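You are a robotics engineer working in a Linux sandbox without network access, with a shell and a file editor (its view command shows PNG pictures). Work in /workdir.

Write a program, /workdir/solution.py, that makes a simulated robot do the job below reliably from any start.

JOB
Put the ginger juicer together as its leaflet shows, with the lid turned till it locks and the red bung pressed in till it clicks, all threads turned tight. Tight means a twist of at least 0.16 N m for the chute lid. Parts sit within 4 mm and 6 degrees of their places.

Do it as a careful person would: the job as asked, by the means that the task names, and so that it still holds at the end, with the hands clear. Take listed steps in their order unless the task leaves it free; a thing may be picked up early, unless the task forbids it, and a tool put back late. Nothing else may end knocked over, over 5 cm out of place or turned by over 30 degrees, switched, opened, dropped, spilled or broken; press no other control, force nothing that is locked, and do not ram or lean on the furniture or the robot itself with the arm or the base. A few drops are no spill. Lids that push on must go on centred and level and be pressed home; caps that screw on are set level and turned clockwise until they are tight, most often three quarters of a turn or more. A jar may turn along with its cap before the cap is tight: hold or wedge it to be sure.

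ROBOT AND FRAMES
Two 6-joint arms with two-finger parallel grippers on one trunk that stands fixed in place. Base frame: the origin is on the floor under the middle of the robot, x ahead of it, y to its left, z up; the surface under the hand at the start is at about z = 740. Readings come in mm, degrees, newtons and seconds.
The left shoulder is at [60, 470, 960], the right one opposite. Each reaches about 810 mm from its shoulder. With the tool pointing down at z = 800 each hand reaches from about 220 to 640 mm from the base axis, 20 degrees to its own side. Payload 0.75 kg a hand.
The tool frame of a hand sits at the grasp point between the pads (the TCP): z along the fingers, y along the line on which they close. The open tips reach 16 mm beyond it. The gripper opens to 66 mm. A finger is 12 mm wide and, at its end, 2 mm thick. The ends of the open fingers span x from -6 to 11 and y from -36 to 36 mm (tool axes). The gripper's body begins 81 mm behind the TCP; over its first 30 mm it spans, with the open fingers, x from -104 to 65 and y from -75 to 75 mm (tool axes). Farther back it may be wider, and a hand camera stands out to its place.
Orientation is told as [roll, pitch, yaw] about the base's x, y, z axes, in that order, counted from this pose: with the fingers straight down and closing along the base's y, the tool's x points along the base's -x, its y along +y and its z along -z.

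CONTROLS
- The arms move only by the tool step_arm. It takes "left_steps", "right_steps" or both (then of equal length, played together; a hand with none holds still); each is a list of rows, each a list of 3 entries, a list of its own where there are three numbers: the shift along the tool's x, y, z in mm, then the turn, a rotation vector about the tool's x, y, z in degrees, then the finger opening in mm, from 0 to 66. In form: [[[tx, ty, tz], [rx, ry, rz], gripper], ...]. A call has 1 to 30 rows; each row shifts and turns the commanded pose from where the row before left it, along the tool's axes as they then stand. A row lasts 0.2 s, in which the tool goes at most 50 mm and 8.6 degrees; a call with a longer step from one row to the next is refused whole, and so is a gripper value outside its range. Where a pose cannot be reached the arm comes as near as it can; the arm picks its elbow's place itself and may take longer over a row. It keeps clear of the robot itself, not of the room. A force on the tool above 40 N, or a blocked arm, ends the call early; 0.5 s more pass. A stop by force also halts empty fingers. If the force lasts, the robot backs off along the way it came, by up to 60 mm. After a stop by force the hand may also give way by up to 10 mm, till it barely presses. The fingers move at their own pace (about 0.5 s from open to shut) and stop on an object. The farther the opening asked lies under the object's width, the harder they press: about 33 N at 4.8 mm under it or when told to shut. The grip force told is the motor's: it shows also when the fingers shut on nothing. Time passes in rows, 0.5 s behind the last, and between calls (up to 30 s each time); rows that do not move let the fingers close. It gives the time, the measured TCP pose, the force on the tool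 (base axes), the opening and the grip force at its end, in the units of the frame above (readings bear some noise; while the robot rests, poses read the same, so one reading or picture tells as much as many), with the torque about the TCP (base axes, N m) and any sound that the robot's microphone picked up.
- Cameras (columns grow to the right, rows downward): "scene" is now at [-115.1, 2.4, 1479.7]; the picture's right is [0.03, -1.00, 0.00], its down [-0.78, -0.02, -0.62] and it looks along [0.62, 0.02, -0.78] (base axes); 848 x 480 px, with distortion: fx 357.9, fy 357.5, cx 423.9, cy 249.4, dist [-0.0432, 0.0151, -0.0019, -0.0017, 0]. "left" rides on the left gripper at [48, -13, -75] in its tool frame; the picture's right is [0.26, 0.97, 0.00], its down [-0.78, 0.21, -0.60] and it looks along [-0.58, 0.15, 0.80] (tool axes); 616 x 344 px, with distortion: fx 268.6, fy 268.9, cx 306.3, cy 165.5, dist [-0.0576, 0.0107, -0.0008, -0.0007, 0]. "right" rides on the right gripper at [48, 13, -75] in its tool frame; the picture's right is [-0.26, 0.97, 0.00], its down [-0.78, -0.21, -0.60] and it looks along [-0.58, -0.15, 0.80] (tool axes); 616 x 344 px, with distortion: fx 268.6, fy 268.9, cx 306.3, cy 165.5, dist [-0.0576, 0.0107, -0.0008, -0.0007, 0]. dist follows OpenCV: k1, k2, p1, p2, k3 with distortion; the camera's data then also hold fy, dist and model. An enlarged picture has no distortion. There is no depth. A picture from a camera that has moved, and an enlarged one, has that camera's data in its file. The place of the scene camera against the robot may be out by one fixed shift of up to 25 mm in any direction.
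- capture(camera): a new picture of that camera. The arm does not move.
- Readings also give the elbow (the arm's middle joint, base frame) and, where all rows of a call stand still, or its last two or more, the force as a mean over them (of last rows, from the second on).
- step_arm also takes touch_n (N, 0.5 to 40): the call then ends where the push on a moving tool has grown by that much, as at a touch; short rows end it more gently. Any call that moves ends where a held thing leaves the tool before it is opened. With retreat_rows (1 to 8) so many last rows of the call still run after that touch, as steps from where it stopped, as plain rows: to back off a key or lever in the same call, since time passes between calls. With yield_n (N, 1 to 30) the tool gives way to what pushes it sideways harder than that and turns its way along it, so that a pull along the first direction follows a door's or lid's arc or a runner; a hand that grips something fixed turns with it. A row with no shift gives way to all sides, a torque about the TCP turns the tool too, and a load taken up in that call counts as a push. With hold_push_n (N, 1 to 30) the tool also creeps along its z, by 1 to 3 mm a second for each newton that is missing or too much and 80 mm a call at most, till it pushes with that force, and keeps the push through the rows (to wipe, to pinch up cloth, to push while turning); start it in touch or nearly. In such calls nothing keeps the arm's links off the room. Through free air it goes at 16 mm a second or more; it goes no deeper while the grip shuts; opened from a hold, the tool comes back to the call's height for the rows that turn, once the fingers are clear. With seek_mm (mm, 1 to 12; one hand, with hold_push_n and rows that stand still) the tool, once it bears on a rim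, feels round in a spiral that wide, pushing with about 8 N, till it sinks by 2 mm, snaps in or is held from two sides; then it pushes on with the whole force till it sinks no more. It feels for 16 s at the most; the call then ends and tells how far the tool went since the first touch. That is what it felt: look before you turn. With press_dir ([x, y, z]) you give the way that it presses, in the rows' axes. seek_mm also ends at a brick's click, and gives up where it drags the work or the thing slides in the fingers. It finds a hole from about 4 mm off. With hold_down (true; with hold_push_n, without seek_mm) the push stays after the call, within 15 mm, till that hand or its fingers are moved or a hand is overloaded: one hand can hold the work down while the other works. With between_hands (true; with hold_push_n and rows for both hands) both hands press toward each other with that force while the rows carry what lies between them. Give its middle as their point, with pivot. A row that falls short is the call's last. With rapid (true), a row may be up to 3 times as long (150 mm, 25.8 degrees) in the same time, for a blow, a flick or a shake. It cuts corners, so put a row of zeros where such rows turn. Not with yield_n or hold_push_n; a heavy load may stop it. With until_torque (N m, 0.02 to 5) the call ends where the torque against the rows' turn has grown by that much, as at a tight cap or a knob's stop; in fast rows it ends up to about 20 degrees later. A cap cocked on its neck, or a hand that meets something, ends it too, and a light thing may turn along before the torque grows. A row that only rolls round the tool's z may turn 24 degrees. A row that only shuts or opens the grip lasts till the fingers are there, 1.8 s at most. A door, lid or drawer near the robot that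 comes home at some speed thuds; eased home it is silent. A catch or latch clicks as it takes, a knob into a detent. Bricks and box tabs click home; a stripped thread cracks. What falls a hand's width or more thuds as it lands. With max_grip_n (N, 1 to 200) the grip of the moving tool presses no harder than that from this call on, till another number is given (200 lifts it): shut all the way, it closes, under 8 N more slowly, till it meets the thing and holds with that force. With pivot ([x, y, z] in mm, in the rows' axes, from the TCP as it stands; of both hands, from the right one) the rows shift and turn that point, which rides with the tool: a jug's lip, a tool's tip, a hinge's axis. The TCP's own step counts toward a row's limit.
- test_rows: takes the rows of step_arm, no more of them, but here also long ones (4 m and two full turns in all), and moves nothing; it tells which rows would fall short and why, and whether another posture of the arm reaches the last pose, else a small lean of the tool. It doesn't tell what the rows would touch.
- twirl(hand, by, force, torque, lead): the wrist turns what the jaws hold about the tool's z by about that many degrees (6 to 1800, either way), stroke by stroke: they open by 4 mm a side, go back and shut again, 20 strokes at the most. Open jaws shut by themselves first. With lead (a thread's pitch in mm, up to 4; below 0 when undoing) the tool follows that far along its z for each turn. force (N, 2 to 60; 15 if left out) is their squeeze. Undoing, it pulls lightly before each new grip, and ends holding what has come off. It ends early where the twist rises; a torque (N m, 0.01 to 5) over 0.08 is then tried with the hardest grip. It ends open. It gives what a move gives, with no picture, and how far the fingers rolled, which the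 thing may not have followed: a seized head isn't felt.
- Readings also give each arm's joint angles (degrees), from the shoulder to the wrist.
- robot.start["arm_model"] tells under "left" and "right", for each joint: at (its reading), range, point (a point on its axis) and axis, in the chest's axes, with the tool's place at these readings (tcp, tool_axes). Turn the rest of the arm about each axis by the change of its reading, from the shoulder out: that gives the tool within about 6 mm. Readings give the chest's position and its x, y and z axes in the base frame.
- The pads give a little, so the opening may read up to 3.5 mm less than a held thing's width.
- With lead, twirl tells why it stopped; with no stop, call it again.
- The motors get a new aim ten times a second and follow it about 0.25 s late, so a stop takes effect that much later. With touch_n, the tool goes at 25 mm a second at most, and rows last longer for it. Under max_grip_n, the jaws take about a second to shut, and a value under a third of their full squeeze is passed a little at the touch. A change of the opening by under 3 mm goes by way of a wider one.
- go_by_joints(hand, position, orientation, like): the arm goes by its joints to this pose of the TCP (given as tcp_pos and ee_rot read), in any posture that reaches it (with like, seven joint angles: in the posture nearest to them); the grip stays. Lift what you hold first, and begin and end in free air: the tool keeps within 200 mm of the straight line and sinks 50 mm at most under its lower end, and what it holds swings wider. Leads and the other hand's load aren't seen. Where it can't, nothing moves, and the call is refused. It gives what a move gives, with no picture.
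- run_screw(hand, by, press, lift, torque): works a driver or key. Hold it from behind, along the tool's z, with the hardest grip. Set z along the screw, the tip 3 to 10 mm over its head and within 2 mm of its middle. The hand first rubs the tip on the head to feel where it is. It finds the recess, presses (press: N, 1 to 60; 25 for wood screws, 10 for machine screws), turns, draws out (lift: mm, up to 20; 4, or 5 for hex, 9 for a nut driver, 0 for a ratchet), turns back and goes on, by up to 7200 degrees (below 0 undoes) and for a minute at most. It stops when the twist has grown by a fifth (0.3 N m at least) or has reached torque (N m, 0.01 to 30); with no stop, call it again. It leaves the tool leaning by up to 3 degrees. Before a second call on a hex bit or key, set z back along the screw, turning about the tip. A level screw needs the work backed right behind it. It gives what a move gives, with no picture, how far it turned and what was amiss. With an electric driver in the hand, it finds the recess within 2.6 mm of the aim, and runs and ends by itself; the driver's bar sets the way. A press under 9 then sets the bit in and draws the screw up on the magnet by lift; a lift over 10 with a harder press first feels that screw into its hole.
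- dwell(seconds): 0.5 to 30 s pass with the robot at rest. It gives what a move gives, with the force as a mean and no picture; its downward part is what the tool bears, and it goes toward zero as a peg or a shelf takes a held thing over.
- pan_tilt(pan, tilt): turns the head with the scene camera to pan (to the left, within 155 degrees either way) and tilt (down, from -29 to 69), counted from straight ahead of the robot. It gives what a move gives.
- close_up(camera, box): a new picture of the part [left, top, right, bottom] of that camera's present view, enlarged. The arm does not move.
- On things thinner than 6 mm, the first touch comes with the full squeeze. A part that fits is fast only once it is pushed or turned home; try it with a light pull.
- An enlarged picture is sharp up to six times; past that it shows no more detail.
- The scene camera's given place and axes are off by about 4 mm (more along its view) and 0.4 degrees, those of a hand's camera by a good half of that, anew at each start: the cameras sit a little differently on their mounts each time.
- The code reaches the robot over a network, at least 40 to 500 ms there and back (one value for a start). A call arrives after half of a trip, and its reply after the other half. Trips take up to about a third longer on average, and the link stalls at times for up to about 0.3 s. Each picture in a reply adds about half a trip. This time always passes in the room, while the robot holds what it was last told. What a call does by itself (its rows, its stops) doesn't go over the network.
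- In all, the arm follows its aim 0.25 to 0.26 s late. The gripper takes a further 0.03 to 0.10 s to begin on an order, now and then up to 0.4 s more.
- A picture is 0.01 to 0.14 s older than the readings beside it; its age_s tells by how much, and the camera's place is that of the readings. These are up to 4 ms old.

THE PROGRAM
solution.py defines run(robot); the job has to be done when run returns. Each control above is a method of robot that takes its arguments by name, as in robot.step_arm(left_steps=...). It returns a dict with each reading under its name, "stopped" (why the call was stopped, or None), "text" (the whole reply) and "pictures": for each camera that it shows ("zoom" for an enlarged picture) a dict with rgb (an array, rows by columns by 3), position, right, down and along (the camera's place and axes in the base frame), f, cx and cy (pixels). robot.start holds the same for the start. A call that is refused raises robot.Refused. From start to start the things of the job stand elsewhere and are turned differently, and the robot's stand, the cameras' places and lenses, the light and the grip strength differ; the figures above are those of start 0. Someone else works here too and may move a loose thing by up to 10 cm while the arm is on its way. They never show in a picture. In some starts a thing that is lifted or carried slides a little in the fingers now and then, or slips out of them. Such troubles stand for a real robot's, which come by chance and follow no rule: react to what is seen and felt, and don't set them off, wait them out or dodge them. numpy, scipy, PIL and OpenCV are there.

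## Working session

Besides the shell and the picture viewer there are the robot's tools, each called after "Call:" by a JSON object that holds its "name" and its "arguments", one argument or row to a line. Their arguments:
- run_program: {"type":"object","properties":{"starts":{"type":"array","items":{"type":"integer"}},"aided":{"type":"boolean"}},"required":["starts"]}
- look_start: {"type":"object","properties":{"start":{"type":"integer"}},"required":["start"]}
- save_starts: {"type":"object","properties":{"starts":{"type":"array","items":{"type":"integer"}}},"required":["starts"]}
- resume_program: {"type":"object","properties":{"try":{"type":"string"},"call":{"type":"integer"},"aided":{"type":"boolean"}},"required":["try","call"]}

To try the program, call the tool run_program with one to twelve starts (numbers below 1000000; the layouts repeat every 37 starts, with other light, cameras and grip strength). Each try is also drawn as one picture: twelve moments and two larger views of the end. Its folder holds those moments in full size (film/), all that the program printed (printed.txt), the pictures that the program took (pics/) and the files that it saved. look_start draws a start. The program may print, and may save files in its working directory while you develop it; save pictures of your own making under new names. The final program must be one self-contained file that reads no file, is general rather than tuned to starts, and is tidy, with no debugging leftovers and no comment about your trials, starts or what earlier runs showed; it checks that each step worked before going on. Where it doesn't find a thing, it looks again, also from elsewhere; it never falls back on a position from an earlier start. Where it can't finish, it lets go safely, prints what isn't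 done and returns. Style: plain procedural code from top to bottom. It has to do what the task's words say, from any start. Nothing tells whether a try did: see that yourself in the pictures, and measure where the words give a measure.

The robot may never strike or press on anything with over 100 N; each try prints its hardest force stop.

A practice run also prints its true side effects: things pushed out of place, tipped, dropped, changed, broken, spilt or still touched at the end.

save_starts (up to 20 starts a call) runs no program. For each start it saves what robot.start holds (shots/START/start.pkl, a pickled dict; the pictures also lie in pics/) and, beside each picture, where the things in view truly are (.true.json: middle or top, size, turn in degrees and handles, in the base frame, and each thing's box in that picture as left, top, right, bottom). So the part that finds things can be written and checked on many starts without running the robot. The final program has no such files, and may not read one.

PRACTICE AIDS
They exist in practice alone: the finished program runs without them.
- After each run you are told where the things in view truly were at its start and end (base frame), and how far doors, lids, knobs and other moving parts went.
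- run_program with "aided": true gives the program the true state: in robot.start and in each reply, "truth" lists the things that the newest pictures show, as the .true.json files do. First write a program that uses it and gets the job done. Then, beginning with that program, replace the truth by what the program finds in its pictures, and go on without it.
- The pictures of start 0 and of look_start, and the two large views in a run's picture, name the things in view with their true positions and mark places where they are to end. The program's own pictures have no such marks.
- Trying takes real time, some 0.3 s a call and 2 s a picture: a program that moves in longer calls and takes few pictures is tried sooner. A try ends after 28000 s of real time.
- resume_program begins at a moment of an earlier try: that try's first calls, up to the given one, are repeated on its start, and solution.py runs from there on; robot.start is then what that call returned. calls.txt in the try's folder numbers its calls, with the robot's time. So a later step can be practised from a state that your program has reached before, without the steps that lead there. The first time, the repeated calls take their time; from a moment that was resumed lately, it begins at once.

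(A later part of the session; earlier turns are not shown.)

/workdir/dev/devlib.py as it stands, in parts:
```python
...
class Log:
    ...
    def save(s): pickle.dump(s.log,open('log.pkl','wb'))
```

```bash
cd /workdir/runs; ls 055_start1127/pics | grep png | wc -l; ls 055_start1127/pics | grep png | grep -v scene | tr '\n' ' '; echo; ls 054_start1100/pics | grep png | grep -v scene | tr '\n' ' '; echo; sed -n 1,200p /workdir/src/85_fastening.py; cat /workdir/src/90_main.py
```

```text
181
000_left.png 000_right.png 007_zoom.png 008_zoom.png 009_zoom.png 010_zoom.png 011_zoom.png 012_zoom.png 015_left.png 021_right.png 025_right.png 032_zoom.png 033_zoom.png 034_zoom.png 035_zoom.png 036_zoom.png 037_zoom.png 042_right.png 044_right.png 051_right.png 053_right.png 055_right.png 059_right.png 063_right.png 064_zoom.png 069_left.png 072_left.png 077_left.png 080_left.png 081_zoom.png 083_left.png 084_zoom.png 088_left.png 092_left.png 093_zoom.png 097_right.png 099_right.png 105_right.png 109_right.png 110_zoom.png 112_right.png 113_zoom.png 122_right.png 127_right.png 128_zoom.png 134_left.png 136_left.png 140_left.png 143_left.png 144_zoom.png 146_left.png 147_zoom.png 151_left.png 155_left.png 156_zoom.png 160_left.png 162_left.png 166_left.png 172_zoom.png 173_zoom.png 174_zoom.png 175_zoom.png 176_zoom.png 177_zoom.png 180_left.png 181_zoom.png 182_left.png 184_left.png 190_left.png 193_left.png 194_zoom.png 196_left.png 197_zoom.png 200_left.png 202_left.png 206_left.png 207_zoom.png 211_right.png 213_right.png 218_right.png 220_right.png 222_right.png 225_right.png 229_right.png 230_zoom.png 235_left.png 237_left.png 242_left.png 244_left.png 245_zoom.png 247_left.png 248_zoom.png 252_left.png 257_left.png 258_zoom.png 263_left.png 265_left.png 268_left.png 273_left.png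 274_zoom.png 278_left.png 280_left.png 285_left.png 288_left.png 289_zoom.png 291_left.png 292_zoom.png 296_left.png 298_left.png 302_left.png 303_zoom.png 306_left.png 309_left.png 313_left.png 315_left.png 316_zoom.png 318_left.png 319_zoom.png 322_left.png 324_left.png 328_left.png 329_zoom.png 333_left.png 336_left.png 338_left.png 343_left.png 345_left.png 346_zoom.png 348_left.png 349_zoom.png 352_left.png 355_left.png 359_left.png 360_zoom.png 364_right.png 366_right.png 371_right.png 375_right.png 376_zoom.png 378_right.png 379_zoom.png 382_right.png 386_right.png 387_zoom.png 391_left.png 395_left.png 402_left.png 404_left.png 409_left.png 415_left.png 416_zoom.png 422_right.png 425_right.png 431_right.png 433_right.png 434_zoom.png 436_right.png 437_zoom.png 443_right.png 447_right.png 452_right.png 453_zoom.png 456_right.png 458_right.png 463_right.png 466_right.png 467_zoom.png 469_right.png 470_zoom.png 472_right.png 474_right.png 479_right.png 480_zoom.png 485_zoom.png 486_zoom.png 487_zoom.png 488_zoom.png 489_zoom.png 490_zoom.png 
000_left.png 000_right.png 006_zoom.png 007_zoom.png 008_zoom.png 009_zoom.png 012_left.png 018_right.png 022_right.png 023_zoom.png 024_right.png 026_right.png 035_right.png 039_right.png 041_right.png 044_right.png 049_right.png 050_zoom.png 054_right.png 055_zoom.png 056_right.png 058_right.png 064_right.png 067_right.png 068_zoom.png 070_right.png 071_zoom.png 082_right.png 086_right.png 087_zoom.png 091_right.png 093_right.png 100_right.png 102_right.png 103_zoom.png 105_right.png 106_zoom.png 112_right.png 116_right.png 117_zoom.png 123_left.png 127_left.png 132_left.png 134_left.png 136_left.png 141_left.png 145_left.png 146_zoom.png 151_right.png 153_right.png 157_right.png 161_right.png 162_zoom.png 164_right.png 165_zoom.png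 173_right.png 177_right.png 178_zoom.png 183_left.png 186_left.png 190_left.png 193_left.png 194_zoom.png 198_left.png 199_zoom.png 201_left.png 203_left.png 207_left.png 208_zoom.png 214_right.png 215_right.png 217_right.png 221_right.png 224_right.png 225_zoom.png 227_right.png 228_zoom.png 232_right.png 236_right.png 237_zoom.png 243_left.png 245_left.png 248_left.png 252_left.png 253_zoom.png 256_left.png 262_zoom.png 263_zoom.png 264_zoom.png 265_zoom.png 268_right.png 271_right.png 277_right.png 279_right.png 280_zoom.png 282_right.png 283_zoom.png 286_right.png 288_right.png 292_right.png 293_zoom.png 297_right.png 299_right.png 304_right.png 306_right.png 307_zoom.png 309_right.png 310_zoom.png 314_right.png 316_right.png 321_right.png 322_zoom.png 325_left.png 328_left.png 330_left.png 335_left.png 338_left.png 340_left.png 344_left.png 348_left.png 349_zoom.png 356_right.png 358_right.png 363_right.png 365_right.png 366_zoom.png 368_right.png 369_zoom.png 373_right.png 376_right.png 380_right.png 381_zoom.png 385_right.png 387_right.png 393_right.png 395_right.png 396_zoom.png 398_right.png 399_zoom.png 403_right.png 407_right.png 408_zoom.png 412_right.png 416_right.png 422_right.png 424_right.png 430_right.png 436_right.png 437_zoom.png 440_right.png 443_right.png 448_right.png 450_right.png 451_zoom.png 453_right.png 454_zoom.png 458_right.png 462_right.png 466_right.png 467_zoom.png 470_right.png 472_right.png 477_right.png 479_right.png 480_zoom.png 482_right.png 483_zoom.png 488_right.png 490_right.png 495_right.png 496_zoom.png 500_zoom.png 501_zoom.png 502_zoom.png 503_zoom.png 


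# ---------------------------------------------------------------- pressing the bung home

SPOUT_UNDERSIDE = 13.0
BUNG_HEIGHT = 22.2


def pinch_on(azimuth, pitch, side, height):
    """The tool's pose in the bowl's frame with one finger over the bung and one under the spout."""
    z = about_z(azimuth) @ about_y(pitch) @ [1.0, 0, 0]
    y = about_z(azimuth) @ about_y(pitch) @ (side * UP)
    R = np.column_stack([np.cross(y, z), y, z])
    return frame([PARTS['bung']['seat'][0], 0, height] - R @ PAD, R)


def plan_pinch(job, height, opening):
    """The best arm and direction from which to squeeze the bung into the spout."""
    tree, bowl = obstacles(job, None), job['things']['bowl']['T']
    options = [(np.inf, None, None)]
    for arm, azimuth, pitch, side in itertools.product(job['arms'].values(), range(-120, 121, 10), (5, 9, 13), (-1, 1)):
        T = bowl @ pinch_on(azimuth, pitch, side, height)
        cost = stance(job, arm, tree, T, opening, -45 * T[:3, 2], 1.5)[0] + ((pitch - 5) / 6) ** 2
        options.append((cost, arm, (azimuth, pitch, side)))
    return min(options, key=lambda option: option[0])[1:]


def press_bung(job):
    """Squeeze bung and spout between the fingers, so that the bowl does not tip, till the bung clicks."""
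    things = job['things']
    top = PARTS['bung']['seat'][2] - PARTS['bowl']['seat'][2] + BUNG_HEIGHT
    height, opening = (top + SPOUT_UNDERSIDE) / 2 + 0.5, top - SPOUT_UNDERSIDE + 10
    arm, way = plan_pinch(job, height, opening)
    if arm is None:
        raise Trouble('no hand can reach under the spout')
    say('PINCH', arm['hand'], way)  # dev

    def hand_at(back):
        return things['bowl']['T'] @ pinch_on(*way, height) @ frame([0, 0, -back])

    park(job, other_arm(job, arm))
    take_bearings(job, arm)
    arm['opening'] = opening
    hover(job, arm, hand_at(0), -hand_at(0)[:3, 2], [48, 40])
    for back in (24, 20):
        if not well_seen(look(job, arm, bung=0.7, **under('bung')), 'bung', 0.45):
            check_seat(job, arm, 'bung', [seat_of(job, 'bung')])
        if 'bung' not in job['mounted']:
            raise Trouble('the bung leans in the spout')
        settle(job, arm, hand_at(back), within=1.2, weights=(0.7, 0.7, 1))
        say('miss', miss(arm, hand_at(back), PAD))  # dev
    arm['exit'] = hand_at(45)
    glide(job, arm, hand_at(0), 5)
    look(job, arm, bung=0.5)
    settle(job, arm, hand_at(0), within=1.6, weights=(1, 1, 0.7))
    say('miss', miss(arm, hand_at(0), PAD))  # dev
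    heard = len(job['sounds'])
    job['pinches'] += 1
    set_fingers(job, arm, 0)
    if len(job['sounds']) == heard:
        set_fingers(job, arm, 0)
    clicked = any('snap' in sound or 'click' in sound for sound in job['sounds'][heard:])
    home = abs(arm['width'] - (top - PARTS['bung']['sinks'] - SPOUT_UNDERSIDE)) < 3
    say('pinch', arm['width'], job['sounds'][heard:], tr_line('bowl', 'bung'))  # dev
    set_fingers(job, arm, opening - 3)
    arm['exit'] = raised(true_pose(arm), -45, true_pose(arm)[:3, 2])
    withdraw(job, arm)
    things['bung']['T'] = raised(seat_of(job, 'bung'), -PARTS['bung']['sinks'] * clicked)
    seen = look(job, arm, middle_of(things['bung']), bung=0.5, bowl=1.5, base=0.3)
    say(tr_line('bowl', 'bung'))  # dev
    if clicked and (home or well_seen(seen, 'bung', 0.45)):
        return job['fastened'].append('bung')
    resting = seat_of(job, 'bung')
    check_seat(job, arm, 'bung', [resting, raised(resting, -PARTS['bung']['sinks'])])
    sunk = home and job['pinches'] > 2 and (resting - things['bung']['T'])[2, 3] > PARTS['bung']['sinks'] - 1.5
    if 'bung' in job['mounted'] and (clicked or sunk):
        job['fastened'].append('bung')


# ---------------------------------------------------------------- turning the lid

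TURNING_GRIP = 18.0
TIGHT = 0.24
LID_TRAVEL = 180.0
SHORT_STROKE = 34.0


def plan_strokes(job):
    """The arm, tilt and azimuths for the longest easy clockwise stroke around the lid's chute."""
    tree, centre = obstacles(job, 'lid'), job['things']['lid']['T'][:3, 3]
    best = (0.0, None)
    for arm, tilt in itertools.product(job['arms'].values(), (-60, -52, -44, -36, -28, 44, 57)):
        outward = bearing(centre - SHOULDER[arm['hand']]) + (180 if tilt > 0 else 0)
        arc, worth, before = [], 0.0, None
        for azimuth in outward + np.arange(55, -56, -5):
            cost, q = stance(job, arm, tree, frame(centre) @ grasp_on(PARTS['lid']['grips'][0], azimuth, tilt), WIDEST, 25 * UP)
            if cost > 2.2 or (arc and np.abs(q - before).max() > 20):
                arc, worth = [], 0.0
            if cost <= 2.2:
                arc, worth, before = arc + [azimuth], worth + 1 / (1 + cost) / (1 + (tilt / 80) ** 2), q
                if worth > best[0]:
                    best = (worth, (arm, tilt, arc[0], arc[-1]))
    if best[1] is None or best[1][2] - best[1][3] < 15:
        raise Trouble('no hand can turn the lid')
    return best[1]


def circle(job, arm, pose_at, start, end, step, **options):
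    """Move the fingers through the poses for the azimuths from start to end."""
    path = [joints_to(arm, pose_at(a), 5) for a in np.linspace(start, end, 2 + int(abs(end - start) / step))[1:]]
    if any(q is None for q in path):
        raise Trouble('a turn is out of reach')
    return drive(job, arm, path, **options)


def turn_lid(job):
    """Turn the lid clockwise by its chute, stroke by stroke, till the twist has stopped two strokes at the thread's end.

    Near that end the strokes are short, because pads that slip on for long lever the bowl off the base.
    """
    lid, grip, sinks = job['things']['lid'], PARTS['lid']['grips'][0], PARTS['lid']['sinks']
    arm, tilt, start, end = plan_strokes(job)
    say('STROKES', arm['hand'], tilt, start - end)  # dev

    def hand_at(azimuth, height=-1.0):
        return frame(lid['T'][:3, 3] + height * UP - 2.5 * np.sign(tilt) * heading(azimuth)) @ grasp_on(grip, azimuth, tilt)

    park(job, other_arm(job, arm))
    take_bearings(job, arm)
    arm['opening'] = WIDEST
    azimuth, stops = (start + end) / 2, 0
    hover(job, arm, hand_at(azimuth), UP, [36, 26])
    look(job, arm, lid=0.7, **under('lid'))
    settle(job, arm, hand_at(azimuth, 22), within=2.0)
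    glide(job, arm, hand_at(azimuth))
    for _ in range(5 + int(LID_TRAVEL / (start - end))):
        half = np.clip(LID_TRAVEL + 15 - job['lid_turn'], min(SHORT_STROKE, start - end), start - end) / 2
        first, last = (start + end) / 2 + half, (start + end) / 2 - half
        for goal in np.linspace(azimuth, first, 2 + int(abs(first - azimuth) / 60))[1:]:
            circle(job, arm, hand_at, azimuth, goal, 7.0)
            azimuth, arm['exit'] = goal, hand_at(goal, 25)
            if not well_seen(look(job, arm, lid=0.7), 'lid'):
                raise Trouble('the lid is not to be seen')
        settle(job, arm, hand_at(first, 0), within=1.4)
        set_fingers(job, arm, 0, max_grip_n=TURNING_GRIP)
        before = true_pose(arm)
        reply = circle(job, arm, hand_at, first, last, 3.5, until_torque=TIGHT)
        stroke = -turn_of(true_pose(arm)[:3, :3] @ before[:3, :3].T)[2]
        gripped = abs(arm['width'] - grip[2]) < 5
        say('stroke', round(job['lid_turn']), round(stroke), arm['width'], last_force(arm['hand']), last_text(), tr_line('bowl', 'lid'))  # dev
        set_fingers(job, arm, WIDEST, max_grip_n=200)
        azimuth, arm['exit'] = first - stroke, raised(true_pose(arm), 26)
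        job['lid_turn'] += stroke * gripped
        stops += gripped and 'torque' in str(reply['stopped']) and job['lid_turn'] > LID_TRAVEL - 5
        lid['T'][2, 3] = max(lid['T'][2, 3] - sinks * stroke / LID_TRAVEL, seat_of(job, 'lid')[2, 3] - sinks)
        if stops == 2:
            break
    withdraw(job, arm)
    look(job, arm, middle_of(lid), lid=1.0, **under('lid'))
    refit(job, arm['views'], 'lid', [lid['T']], 1.0, 1.5)
    say(tr_line('base', 'bowl', 'lid'))  # dev
    if stops < 2 or not is_seated(job, 'lid'):
        raise Trouble('the lid does not get tight')
    job['fastened'].append('lid')


# ---------------------------------------------------------------- the job

FASTENING = {'bung': press_bung, 'lid': turn_lid}
MOST_TRIES = 20


def steps_left(job):
    """What is still to do, in the leaflet's order."""
    steps = [(verb, name) for name in PARTS for verb in ('mount', 'fasten') if verb == 'mount' or name in FASTENING]
    return [(verb, name) for verb, name in steps if name not in job['mounted' if verb == 'mount' else 'fastened']]


def begin(robot):
    """Calibrate the hands' cameras, swing the arms out of the head's view and point the head at the table."""
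    job = dict(robot=robot, things={}, mounted=[], fastened=[], lifted=set(), pinches=0, lid_turn=0.0, sounds=[],
               tried=collections.defaultdict(list), brought=collections.defaultdict(list),
               arms={hand: new_arm(robot.start, hand) for hand in HANDS})
    JOB.update(job); job = JOB  # dev
    for arm in job['arms'].values():
        calibrate_camera(arm, robot.start)
        drive(job, arm, rows_through(arm['hand'], [arm['q'], rest_for(arm)]))
    for pan, tilt in ((0, 50), (-6, 46), (6, 54)):
        robot.pan_tilt(pan=pan, tilt=tilt)
        job['scene'], job['things'] = view_of(robot.capture(camera='scene')['pictures']['scene']), {}
        try:
            survey(job)
            break
        except Trouble as trouble:
            print('Looking again:', trouble)
    return job


def clear_hands(job):
    """Draw both hands out of the work and to their rest. A hand keeps a part that it holds."""
    for arm in job['arms'].values():
            if arm['held']:
                check_hold(job, arm)
        if not arm['held'] and arm['opening'] < arm['width'] + 4:
            set_fingers(job, arm, max(arm['width'] + 9, 20), max_grip_n=200)
        for retreat in (lambda: withdraw(job, arm), lambda: park(job, arm), lambda: glide(job, arm, raised(true_pose(arm), 40)),
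                        lambda: park(job, arm)):
                if np.abs(rest_for(arm) - arm['q']).max() > 4:
                    retreat()


def attempt(job, action, *arguments):
    """Do something. After any trouble, step back and survey the table anew."""
    checkpoint(job, action, arguments)  # dev
    try:
        return action(job, *arguments)
    except Exception as trouble:
        say('TROUBLE', trouble if isinstance(trouble, Trouble) else traceback.format_exc(), last_text())  # dev
        print('Stepping back:', trouble)
        clear_hands(job)
            survey(job)


def prepare(job):
    """Find every part and bring forward those that the base or the growing juicer would hide from the hands."""
    for arm in job['arms'].values():
        attempt(job, take_bearings, arm)
    for name in PARTS:
        for _ in range(6):
            if attempt(job, fetch, name):
                break


def assemble(job):
    """Do the steps in their order, each till it has worked, and look the juicer over at the end."""
    tries = collections.Counter()
    while steps_left(job):
        step = verb, name = steps_left(job)[0]
        tries[step] += 1 if name in job['things'] else 3
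        if tries[step] > MOST_TRIES:
            return
        if verb == 'mount':
            attempt(job, move_part, name)
        else:
            attempt(job, FASTENING[name])
        if not steps_left(job):
            clear_hands(job)
            attempt(job, survey)


def run(robot):
    job = begin(robot)
    if 'base' in job['things']:
        prepare(job)
        assemble(job)
        for arm in job['arms'].values():
            if arm['held']:
                attempt(job, put, arm, False)
        clear_hands(job)
    left = ['%s the %s' % step for step in steps_left(job)]
    print('Not done: ' + ', '.join(left) if left else 'The juicer is put together.')
```

```bash
mkdir -p /tmp/w && cd /tmp/w && cat > sheet.py <<'E'
from PIL import Image, ImageDraw
def sheet(run, names, out):
    S = Image.new('RGB', (616*3, 344*((len(names)+2)//3)))
    for i, n in enumerate(names):
        im = Image.open(f'/workdir/runs/{run}/pics/{n}.png').convert('RGB').resize((616,344))
        ImageDraw.Draw(im).text((5,5), n, fill=(255,0,255))
        S.paste(im, (616*(i%3), 344*(i//3)))
    S.save(out)
sheet('055_start1127', ['155_left','206_left','229_right','257_left','263_left','268_left','273_left','302_left','391_left','415_left','447_right','479_right'], 's1127.png')
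sheet('054_start1100', ['116_right','177_right','207_left','236_right','243_left','248_left','252_left','292_right','412_right','436_right','466_right','495_right'], 's1100.png')
E
python sheet.py; grep -n "def fetch" -A45 /workdir/solution.py | head -120; grep -c '# dev' /workdir/solution.py
```

```text
2192:def fetch(job, name):
2193-    """One step towards having a part where it can be taken when its turn comes. Tells whether there is nothing left to gain."""
2194-    if name not in job['things'] or job['things'][name].pop('doubtful', False):
2195-        hunt(job, name)
2196-    if name not in loose_parts(job):
2197-        return move_part(job, name, False)
2198-    later = cost_of_taking(when_due(job, name), name)
2199-    if later < HARD:
2200-        return True
2201-    now = cost_of_fetching(job, name)
2202-    slides = [(by, plan_slide(job, by)) for by in (-140, -110, -80, -50, 50, 80, 110, 140) if now > HARD]
2203-    slides = [(cost_of_fetching(with_base_slid(job, by), name) + abs(by) / 200, by, move)
2204-              for by, move in slides if move['cost'] < np.inf]
2205-    cost, by, move = min(slides, key=lambda slide: slide[0], default=(np.inf, 0, None))
2206-    if cost < now - 3:
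2207-        return slide_base(job, by, move)
2208-    if now < later - 3:
2209-        return move_part(job, name, False)
2210-    return True
2211-
2212-
2213-# ---------------------------------------------------------------- pressing the bung home
2214-
2215-SPOUT_UNDERSIDE = 13.0
2216-BUNG_HEIGHT = 22.2
2217-
2218-
2219-def pinch_on(azimuth, pitch, side, height):
2220-    """The tool's pose in the bowl's frame with one finger over the bung and one under the spout."""
2221-    z = about_z(azimuth) @ about_y(pitch) @ [1.0, 0, 0]
2222-    y = about_z(azimuth) @ about_y(pitch) @ (side * UP)
2223-    R = np.column_stack([np.cross(y, z), y, z])
2224-    return frame([PARTS['bung']['seat'][0], 0, height] - R @ PAD, R)
2225-
2226-
2227-def plan_pinch(job, height, opening):
2228-    """The best arm and direction from which to squeeze the bung into the spout."""
2229-    tree, bowl = obstacles(job, None), job['things']['bowl']['T']
2230-    options = [(np.inf, None, None)]
2231-    for arm, azimuth, pitch, side in itertools.product(job['arms'].values(), range(-120, 121, 10), (5, 9, 13), (-1, 1)):
2232-        T = bowl @ pinch_on(azimuth, pitch, side, height)
2233-        cost = stance(job, arm, tree, T, opening, -45 * T[:3, 2], 1.5)[0] + ((pitch - 5) / 6) ** 2
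2234-        options.append((cost, arm, (azimuth, pitch, side)))
2235-    return min(options, key=lambda option: option[0])[1:]
2236-
2237-
0
```

View /tmp/w/s1127.png

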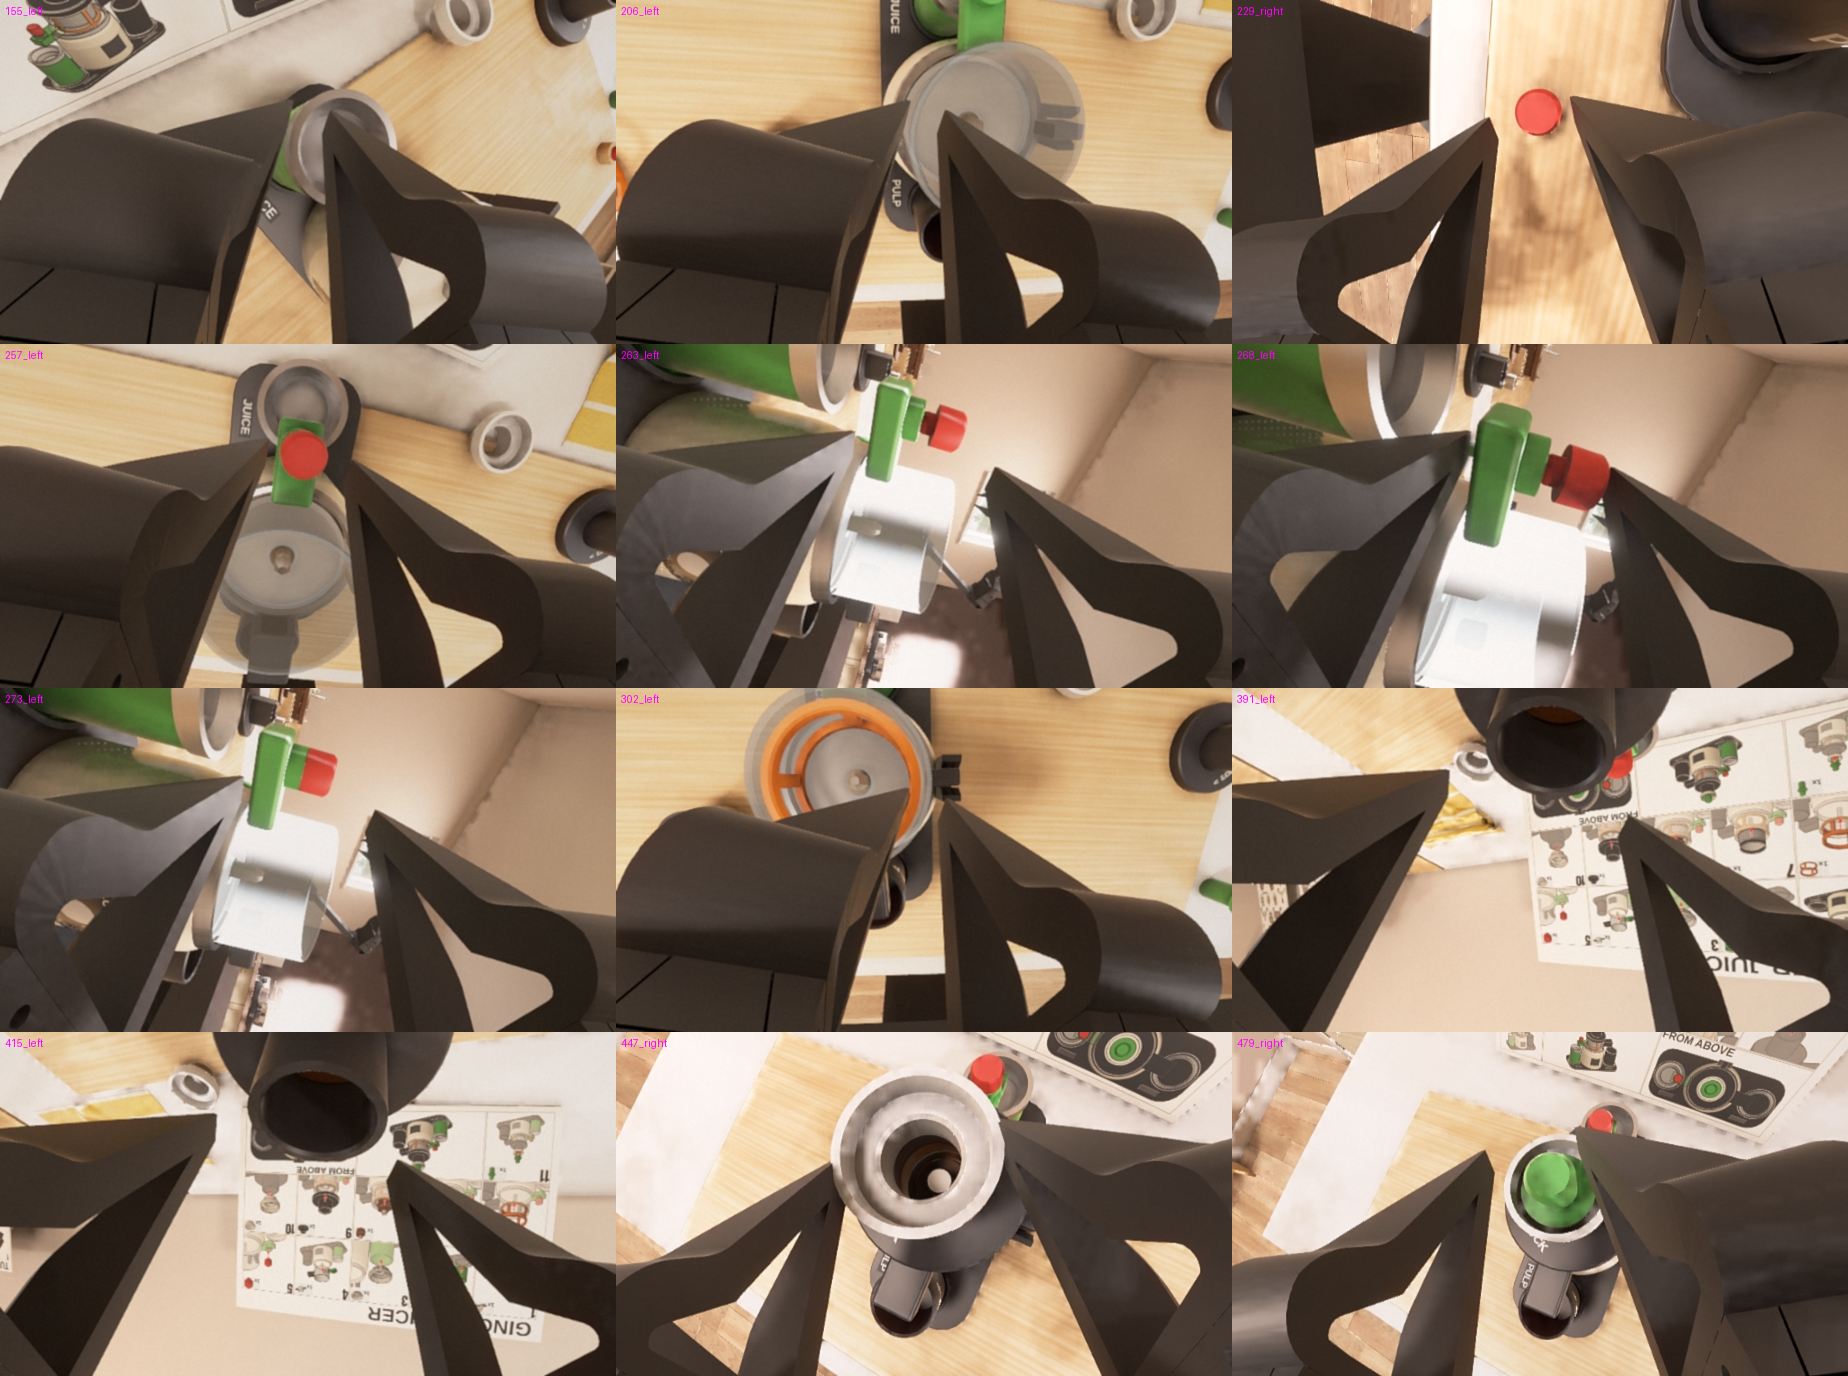

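View /tmp/w/s1100.png

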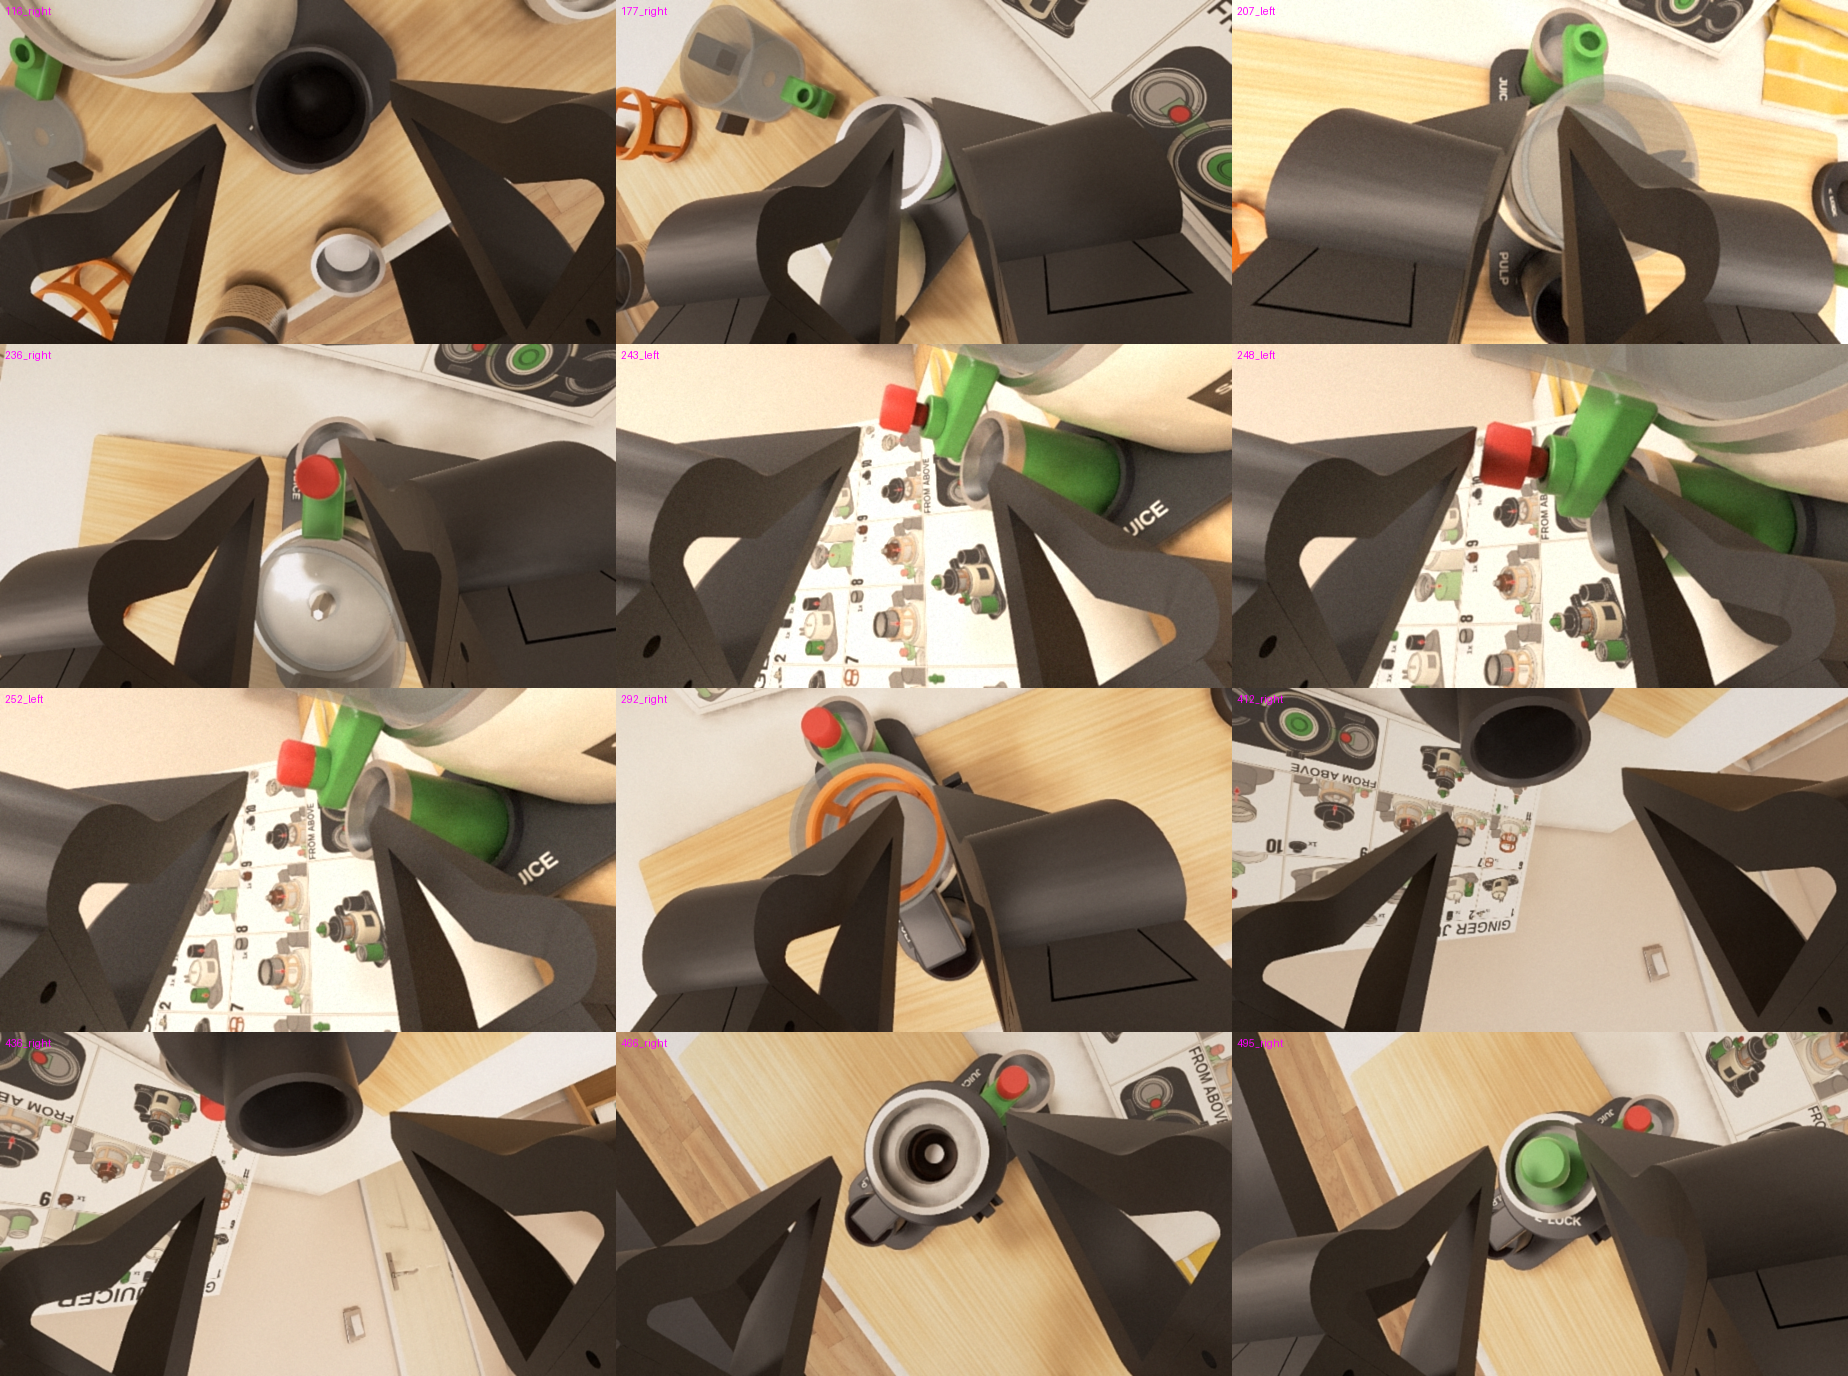

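```bash
cd /tmp/w && cat > sheet2.py <<'E'
from PIL import Image, ImageDraw
import glob, os
def sheet(run, lo, hi, n, out):
    names = [os.path.basename(p)[:-4] for p in sorted(glob.glob(f'/workdir/runs/{run}/pics/*_left.png')+glob.glob(f'/workdir/runs/{run}/pics/*_right.png'))]
    names = [x for x in names if lo <= int(x.split('_')[0]) <= hi]
    print(run, names)
    step = max(1, len(names)/n)
    names = [names[int(i*step)] for i in range(min(n, len(names)))]
    S = Image.new('RGB', (462*4, 258*((len(names)+3)//4)))
    for i, x in enumerate(names):
        im = Image.open(f'/workdir/runs/{run}/pics/{x}.png').convert('RGB').resize((462,258))
        ImageDraw.Draw(im).text((5,5), x, fill=(255,0,255))
        S.paste(im, (462*(i%4), 258*(i//4)))
    S.save(out)
sheet('055_start1122', 125, 450, 20, 't1122.png')
sheet('055_start1127', 158, 200, 12, 't1127.png')
E
python sheet2.py; cat /workdir/runs/055_start1127/printed.txt; cd /workdir; cmp solution.py /tmp/solution_v9.py && cmp solution.py runs/055_start1130/solution.py && echo unchanged; python dev/lint.py; grep -nE "open\(|truth|pickle|np\.load|imread" solution.py | head
```

```text
055_start1122 ['125_left', '128_left', '133_left', '137_left', '142_left', '154_left', '156_left', '160_left', '162_left', '164_left', '167_left', '169_left', '171_left', '174_left', '176_left', '178_left', '181_left', '185_left', '189_left', '200_left', '202_left', '213_left', '215_left', '217_left', '228_left', '230_left', '232_left', '236_left', '238_left', '240_left', '242_left', '245_left', '248_left', '250_left', '252_left', '256_left', '259_left', '271_left', '273_left', '276_left', '281_left', '283_left', '285_left', '287_left', '289_left', '291_left', '293_left', '295_left', '297_left', '300_left', '304_left', '307_left', '318_left',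 '320_left', '331_left', '332_left', '335_right', '339_left', '343_right', '348_left', '351_right', '354_left', '357_left', '359_left', '361_left', '371_left', '375_left', '385_left', '387_left', '398_left', '400_left', '402_left', '404_left', '409_left', '411_left', '413_left', '417_left', '419_left', '421_left', '423_left', '427_left', '431_left', '434_left', '444_left', '446_left', '450_left']
055_start1127 ['160_left', '162_left', '166_left', '180_left', '182_left', '184_left', '190_left', '193_left', '196_left', '200_left']
Stepping back: the juice cup is not where it was
Stepping back: the bowl is not in the hand
The juicer is put together.
unchanged
unused run
1181 # Brightness, redness and yellowness of each material against the board's wood (logarithms), and how much they vary.
1182 # Dark plastic may also show the sheen of the wood that it mirrors, or lie in deep shade.
```

View /tmp/w/t1122.png

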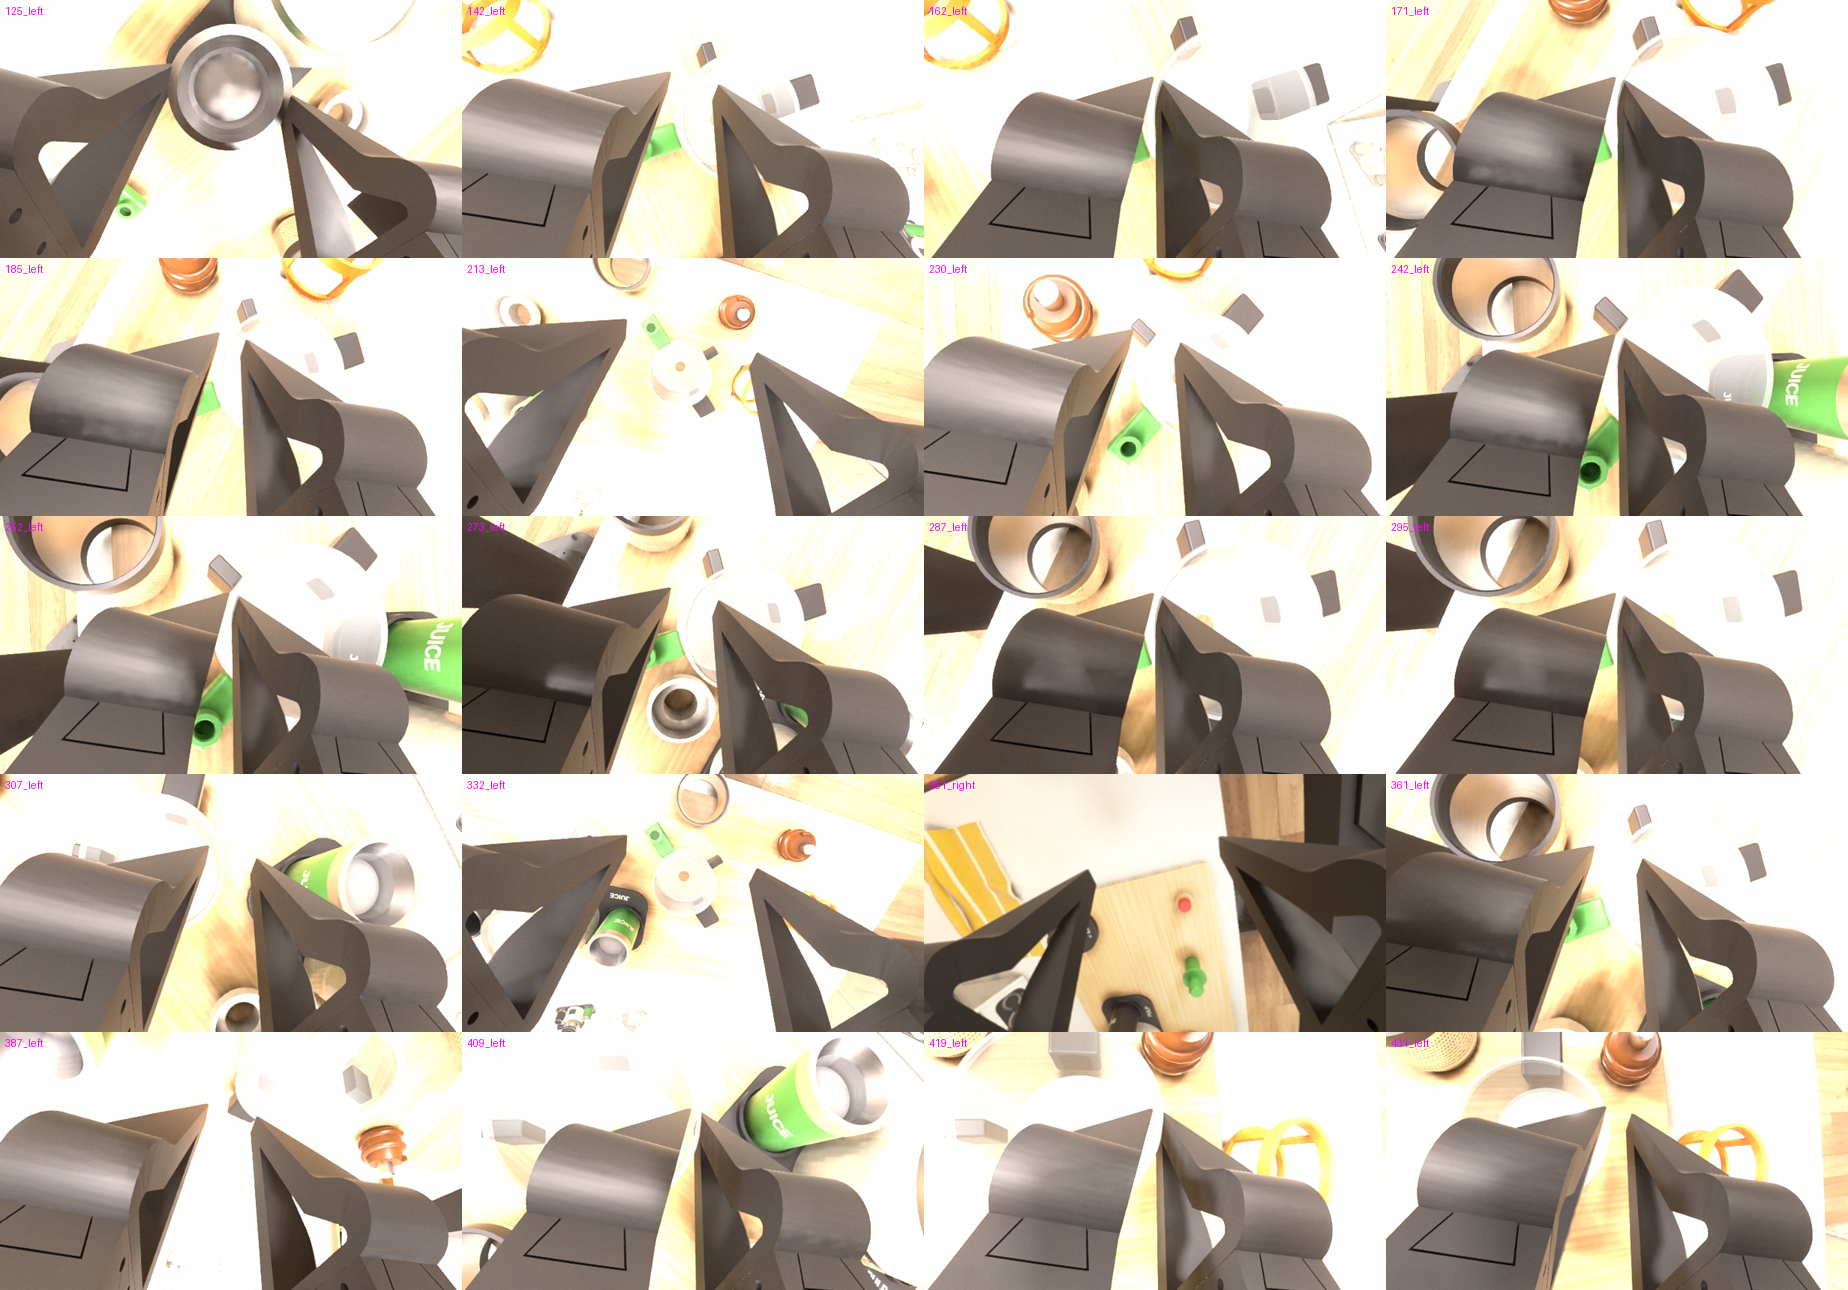

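View /tmp/w/t1127.png

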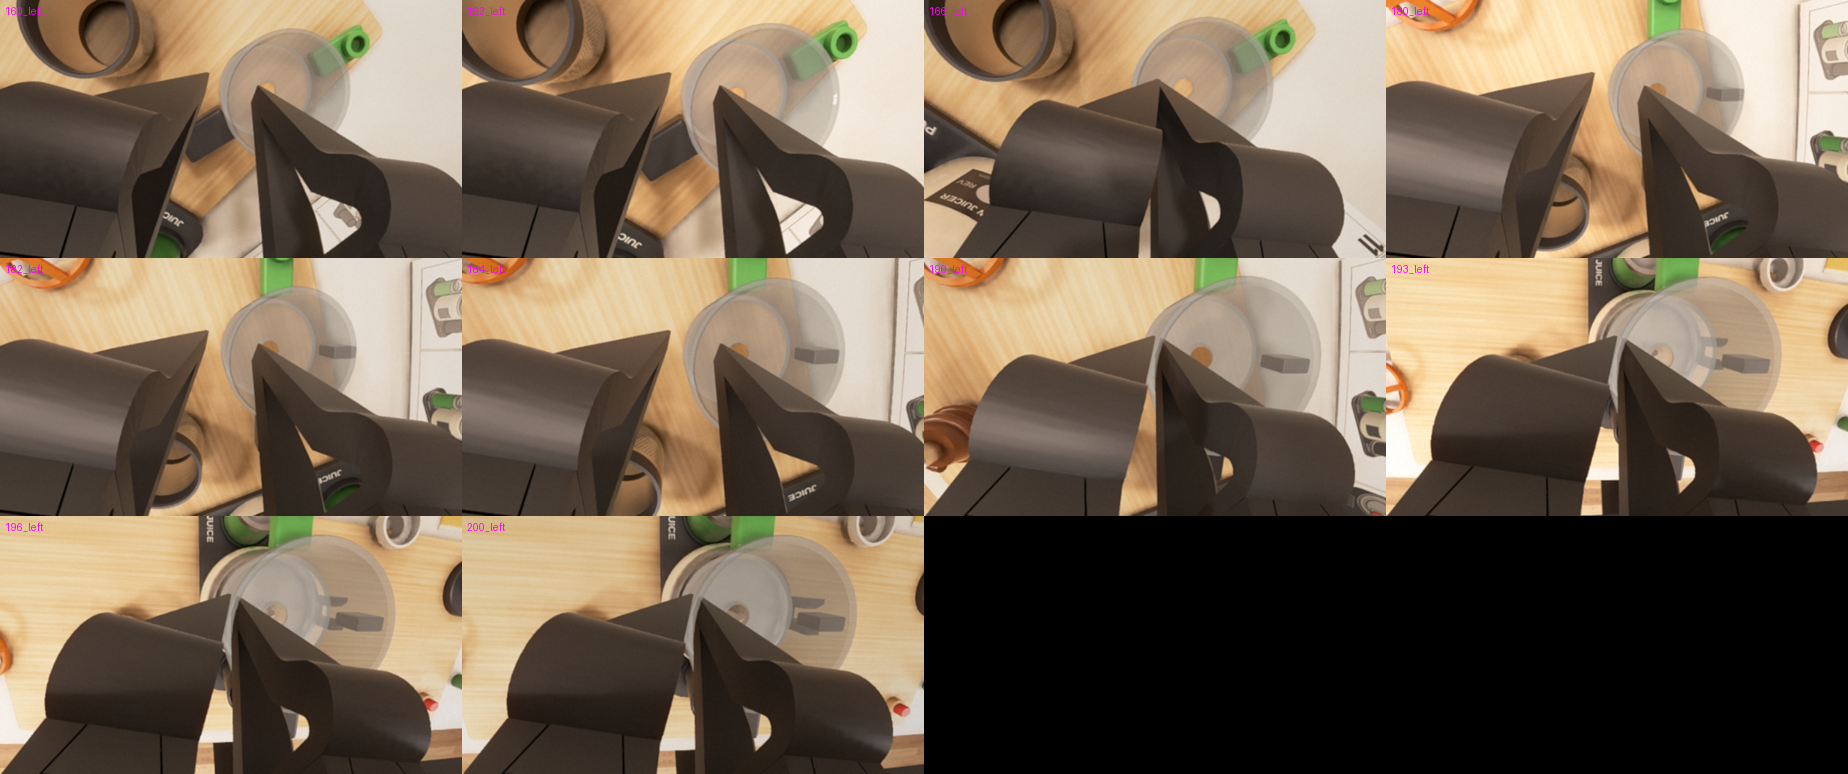

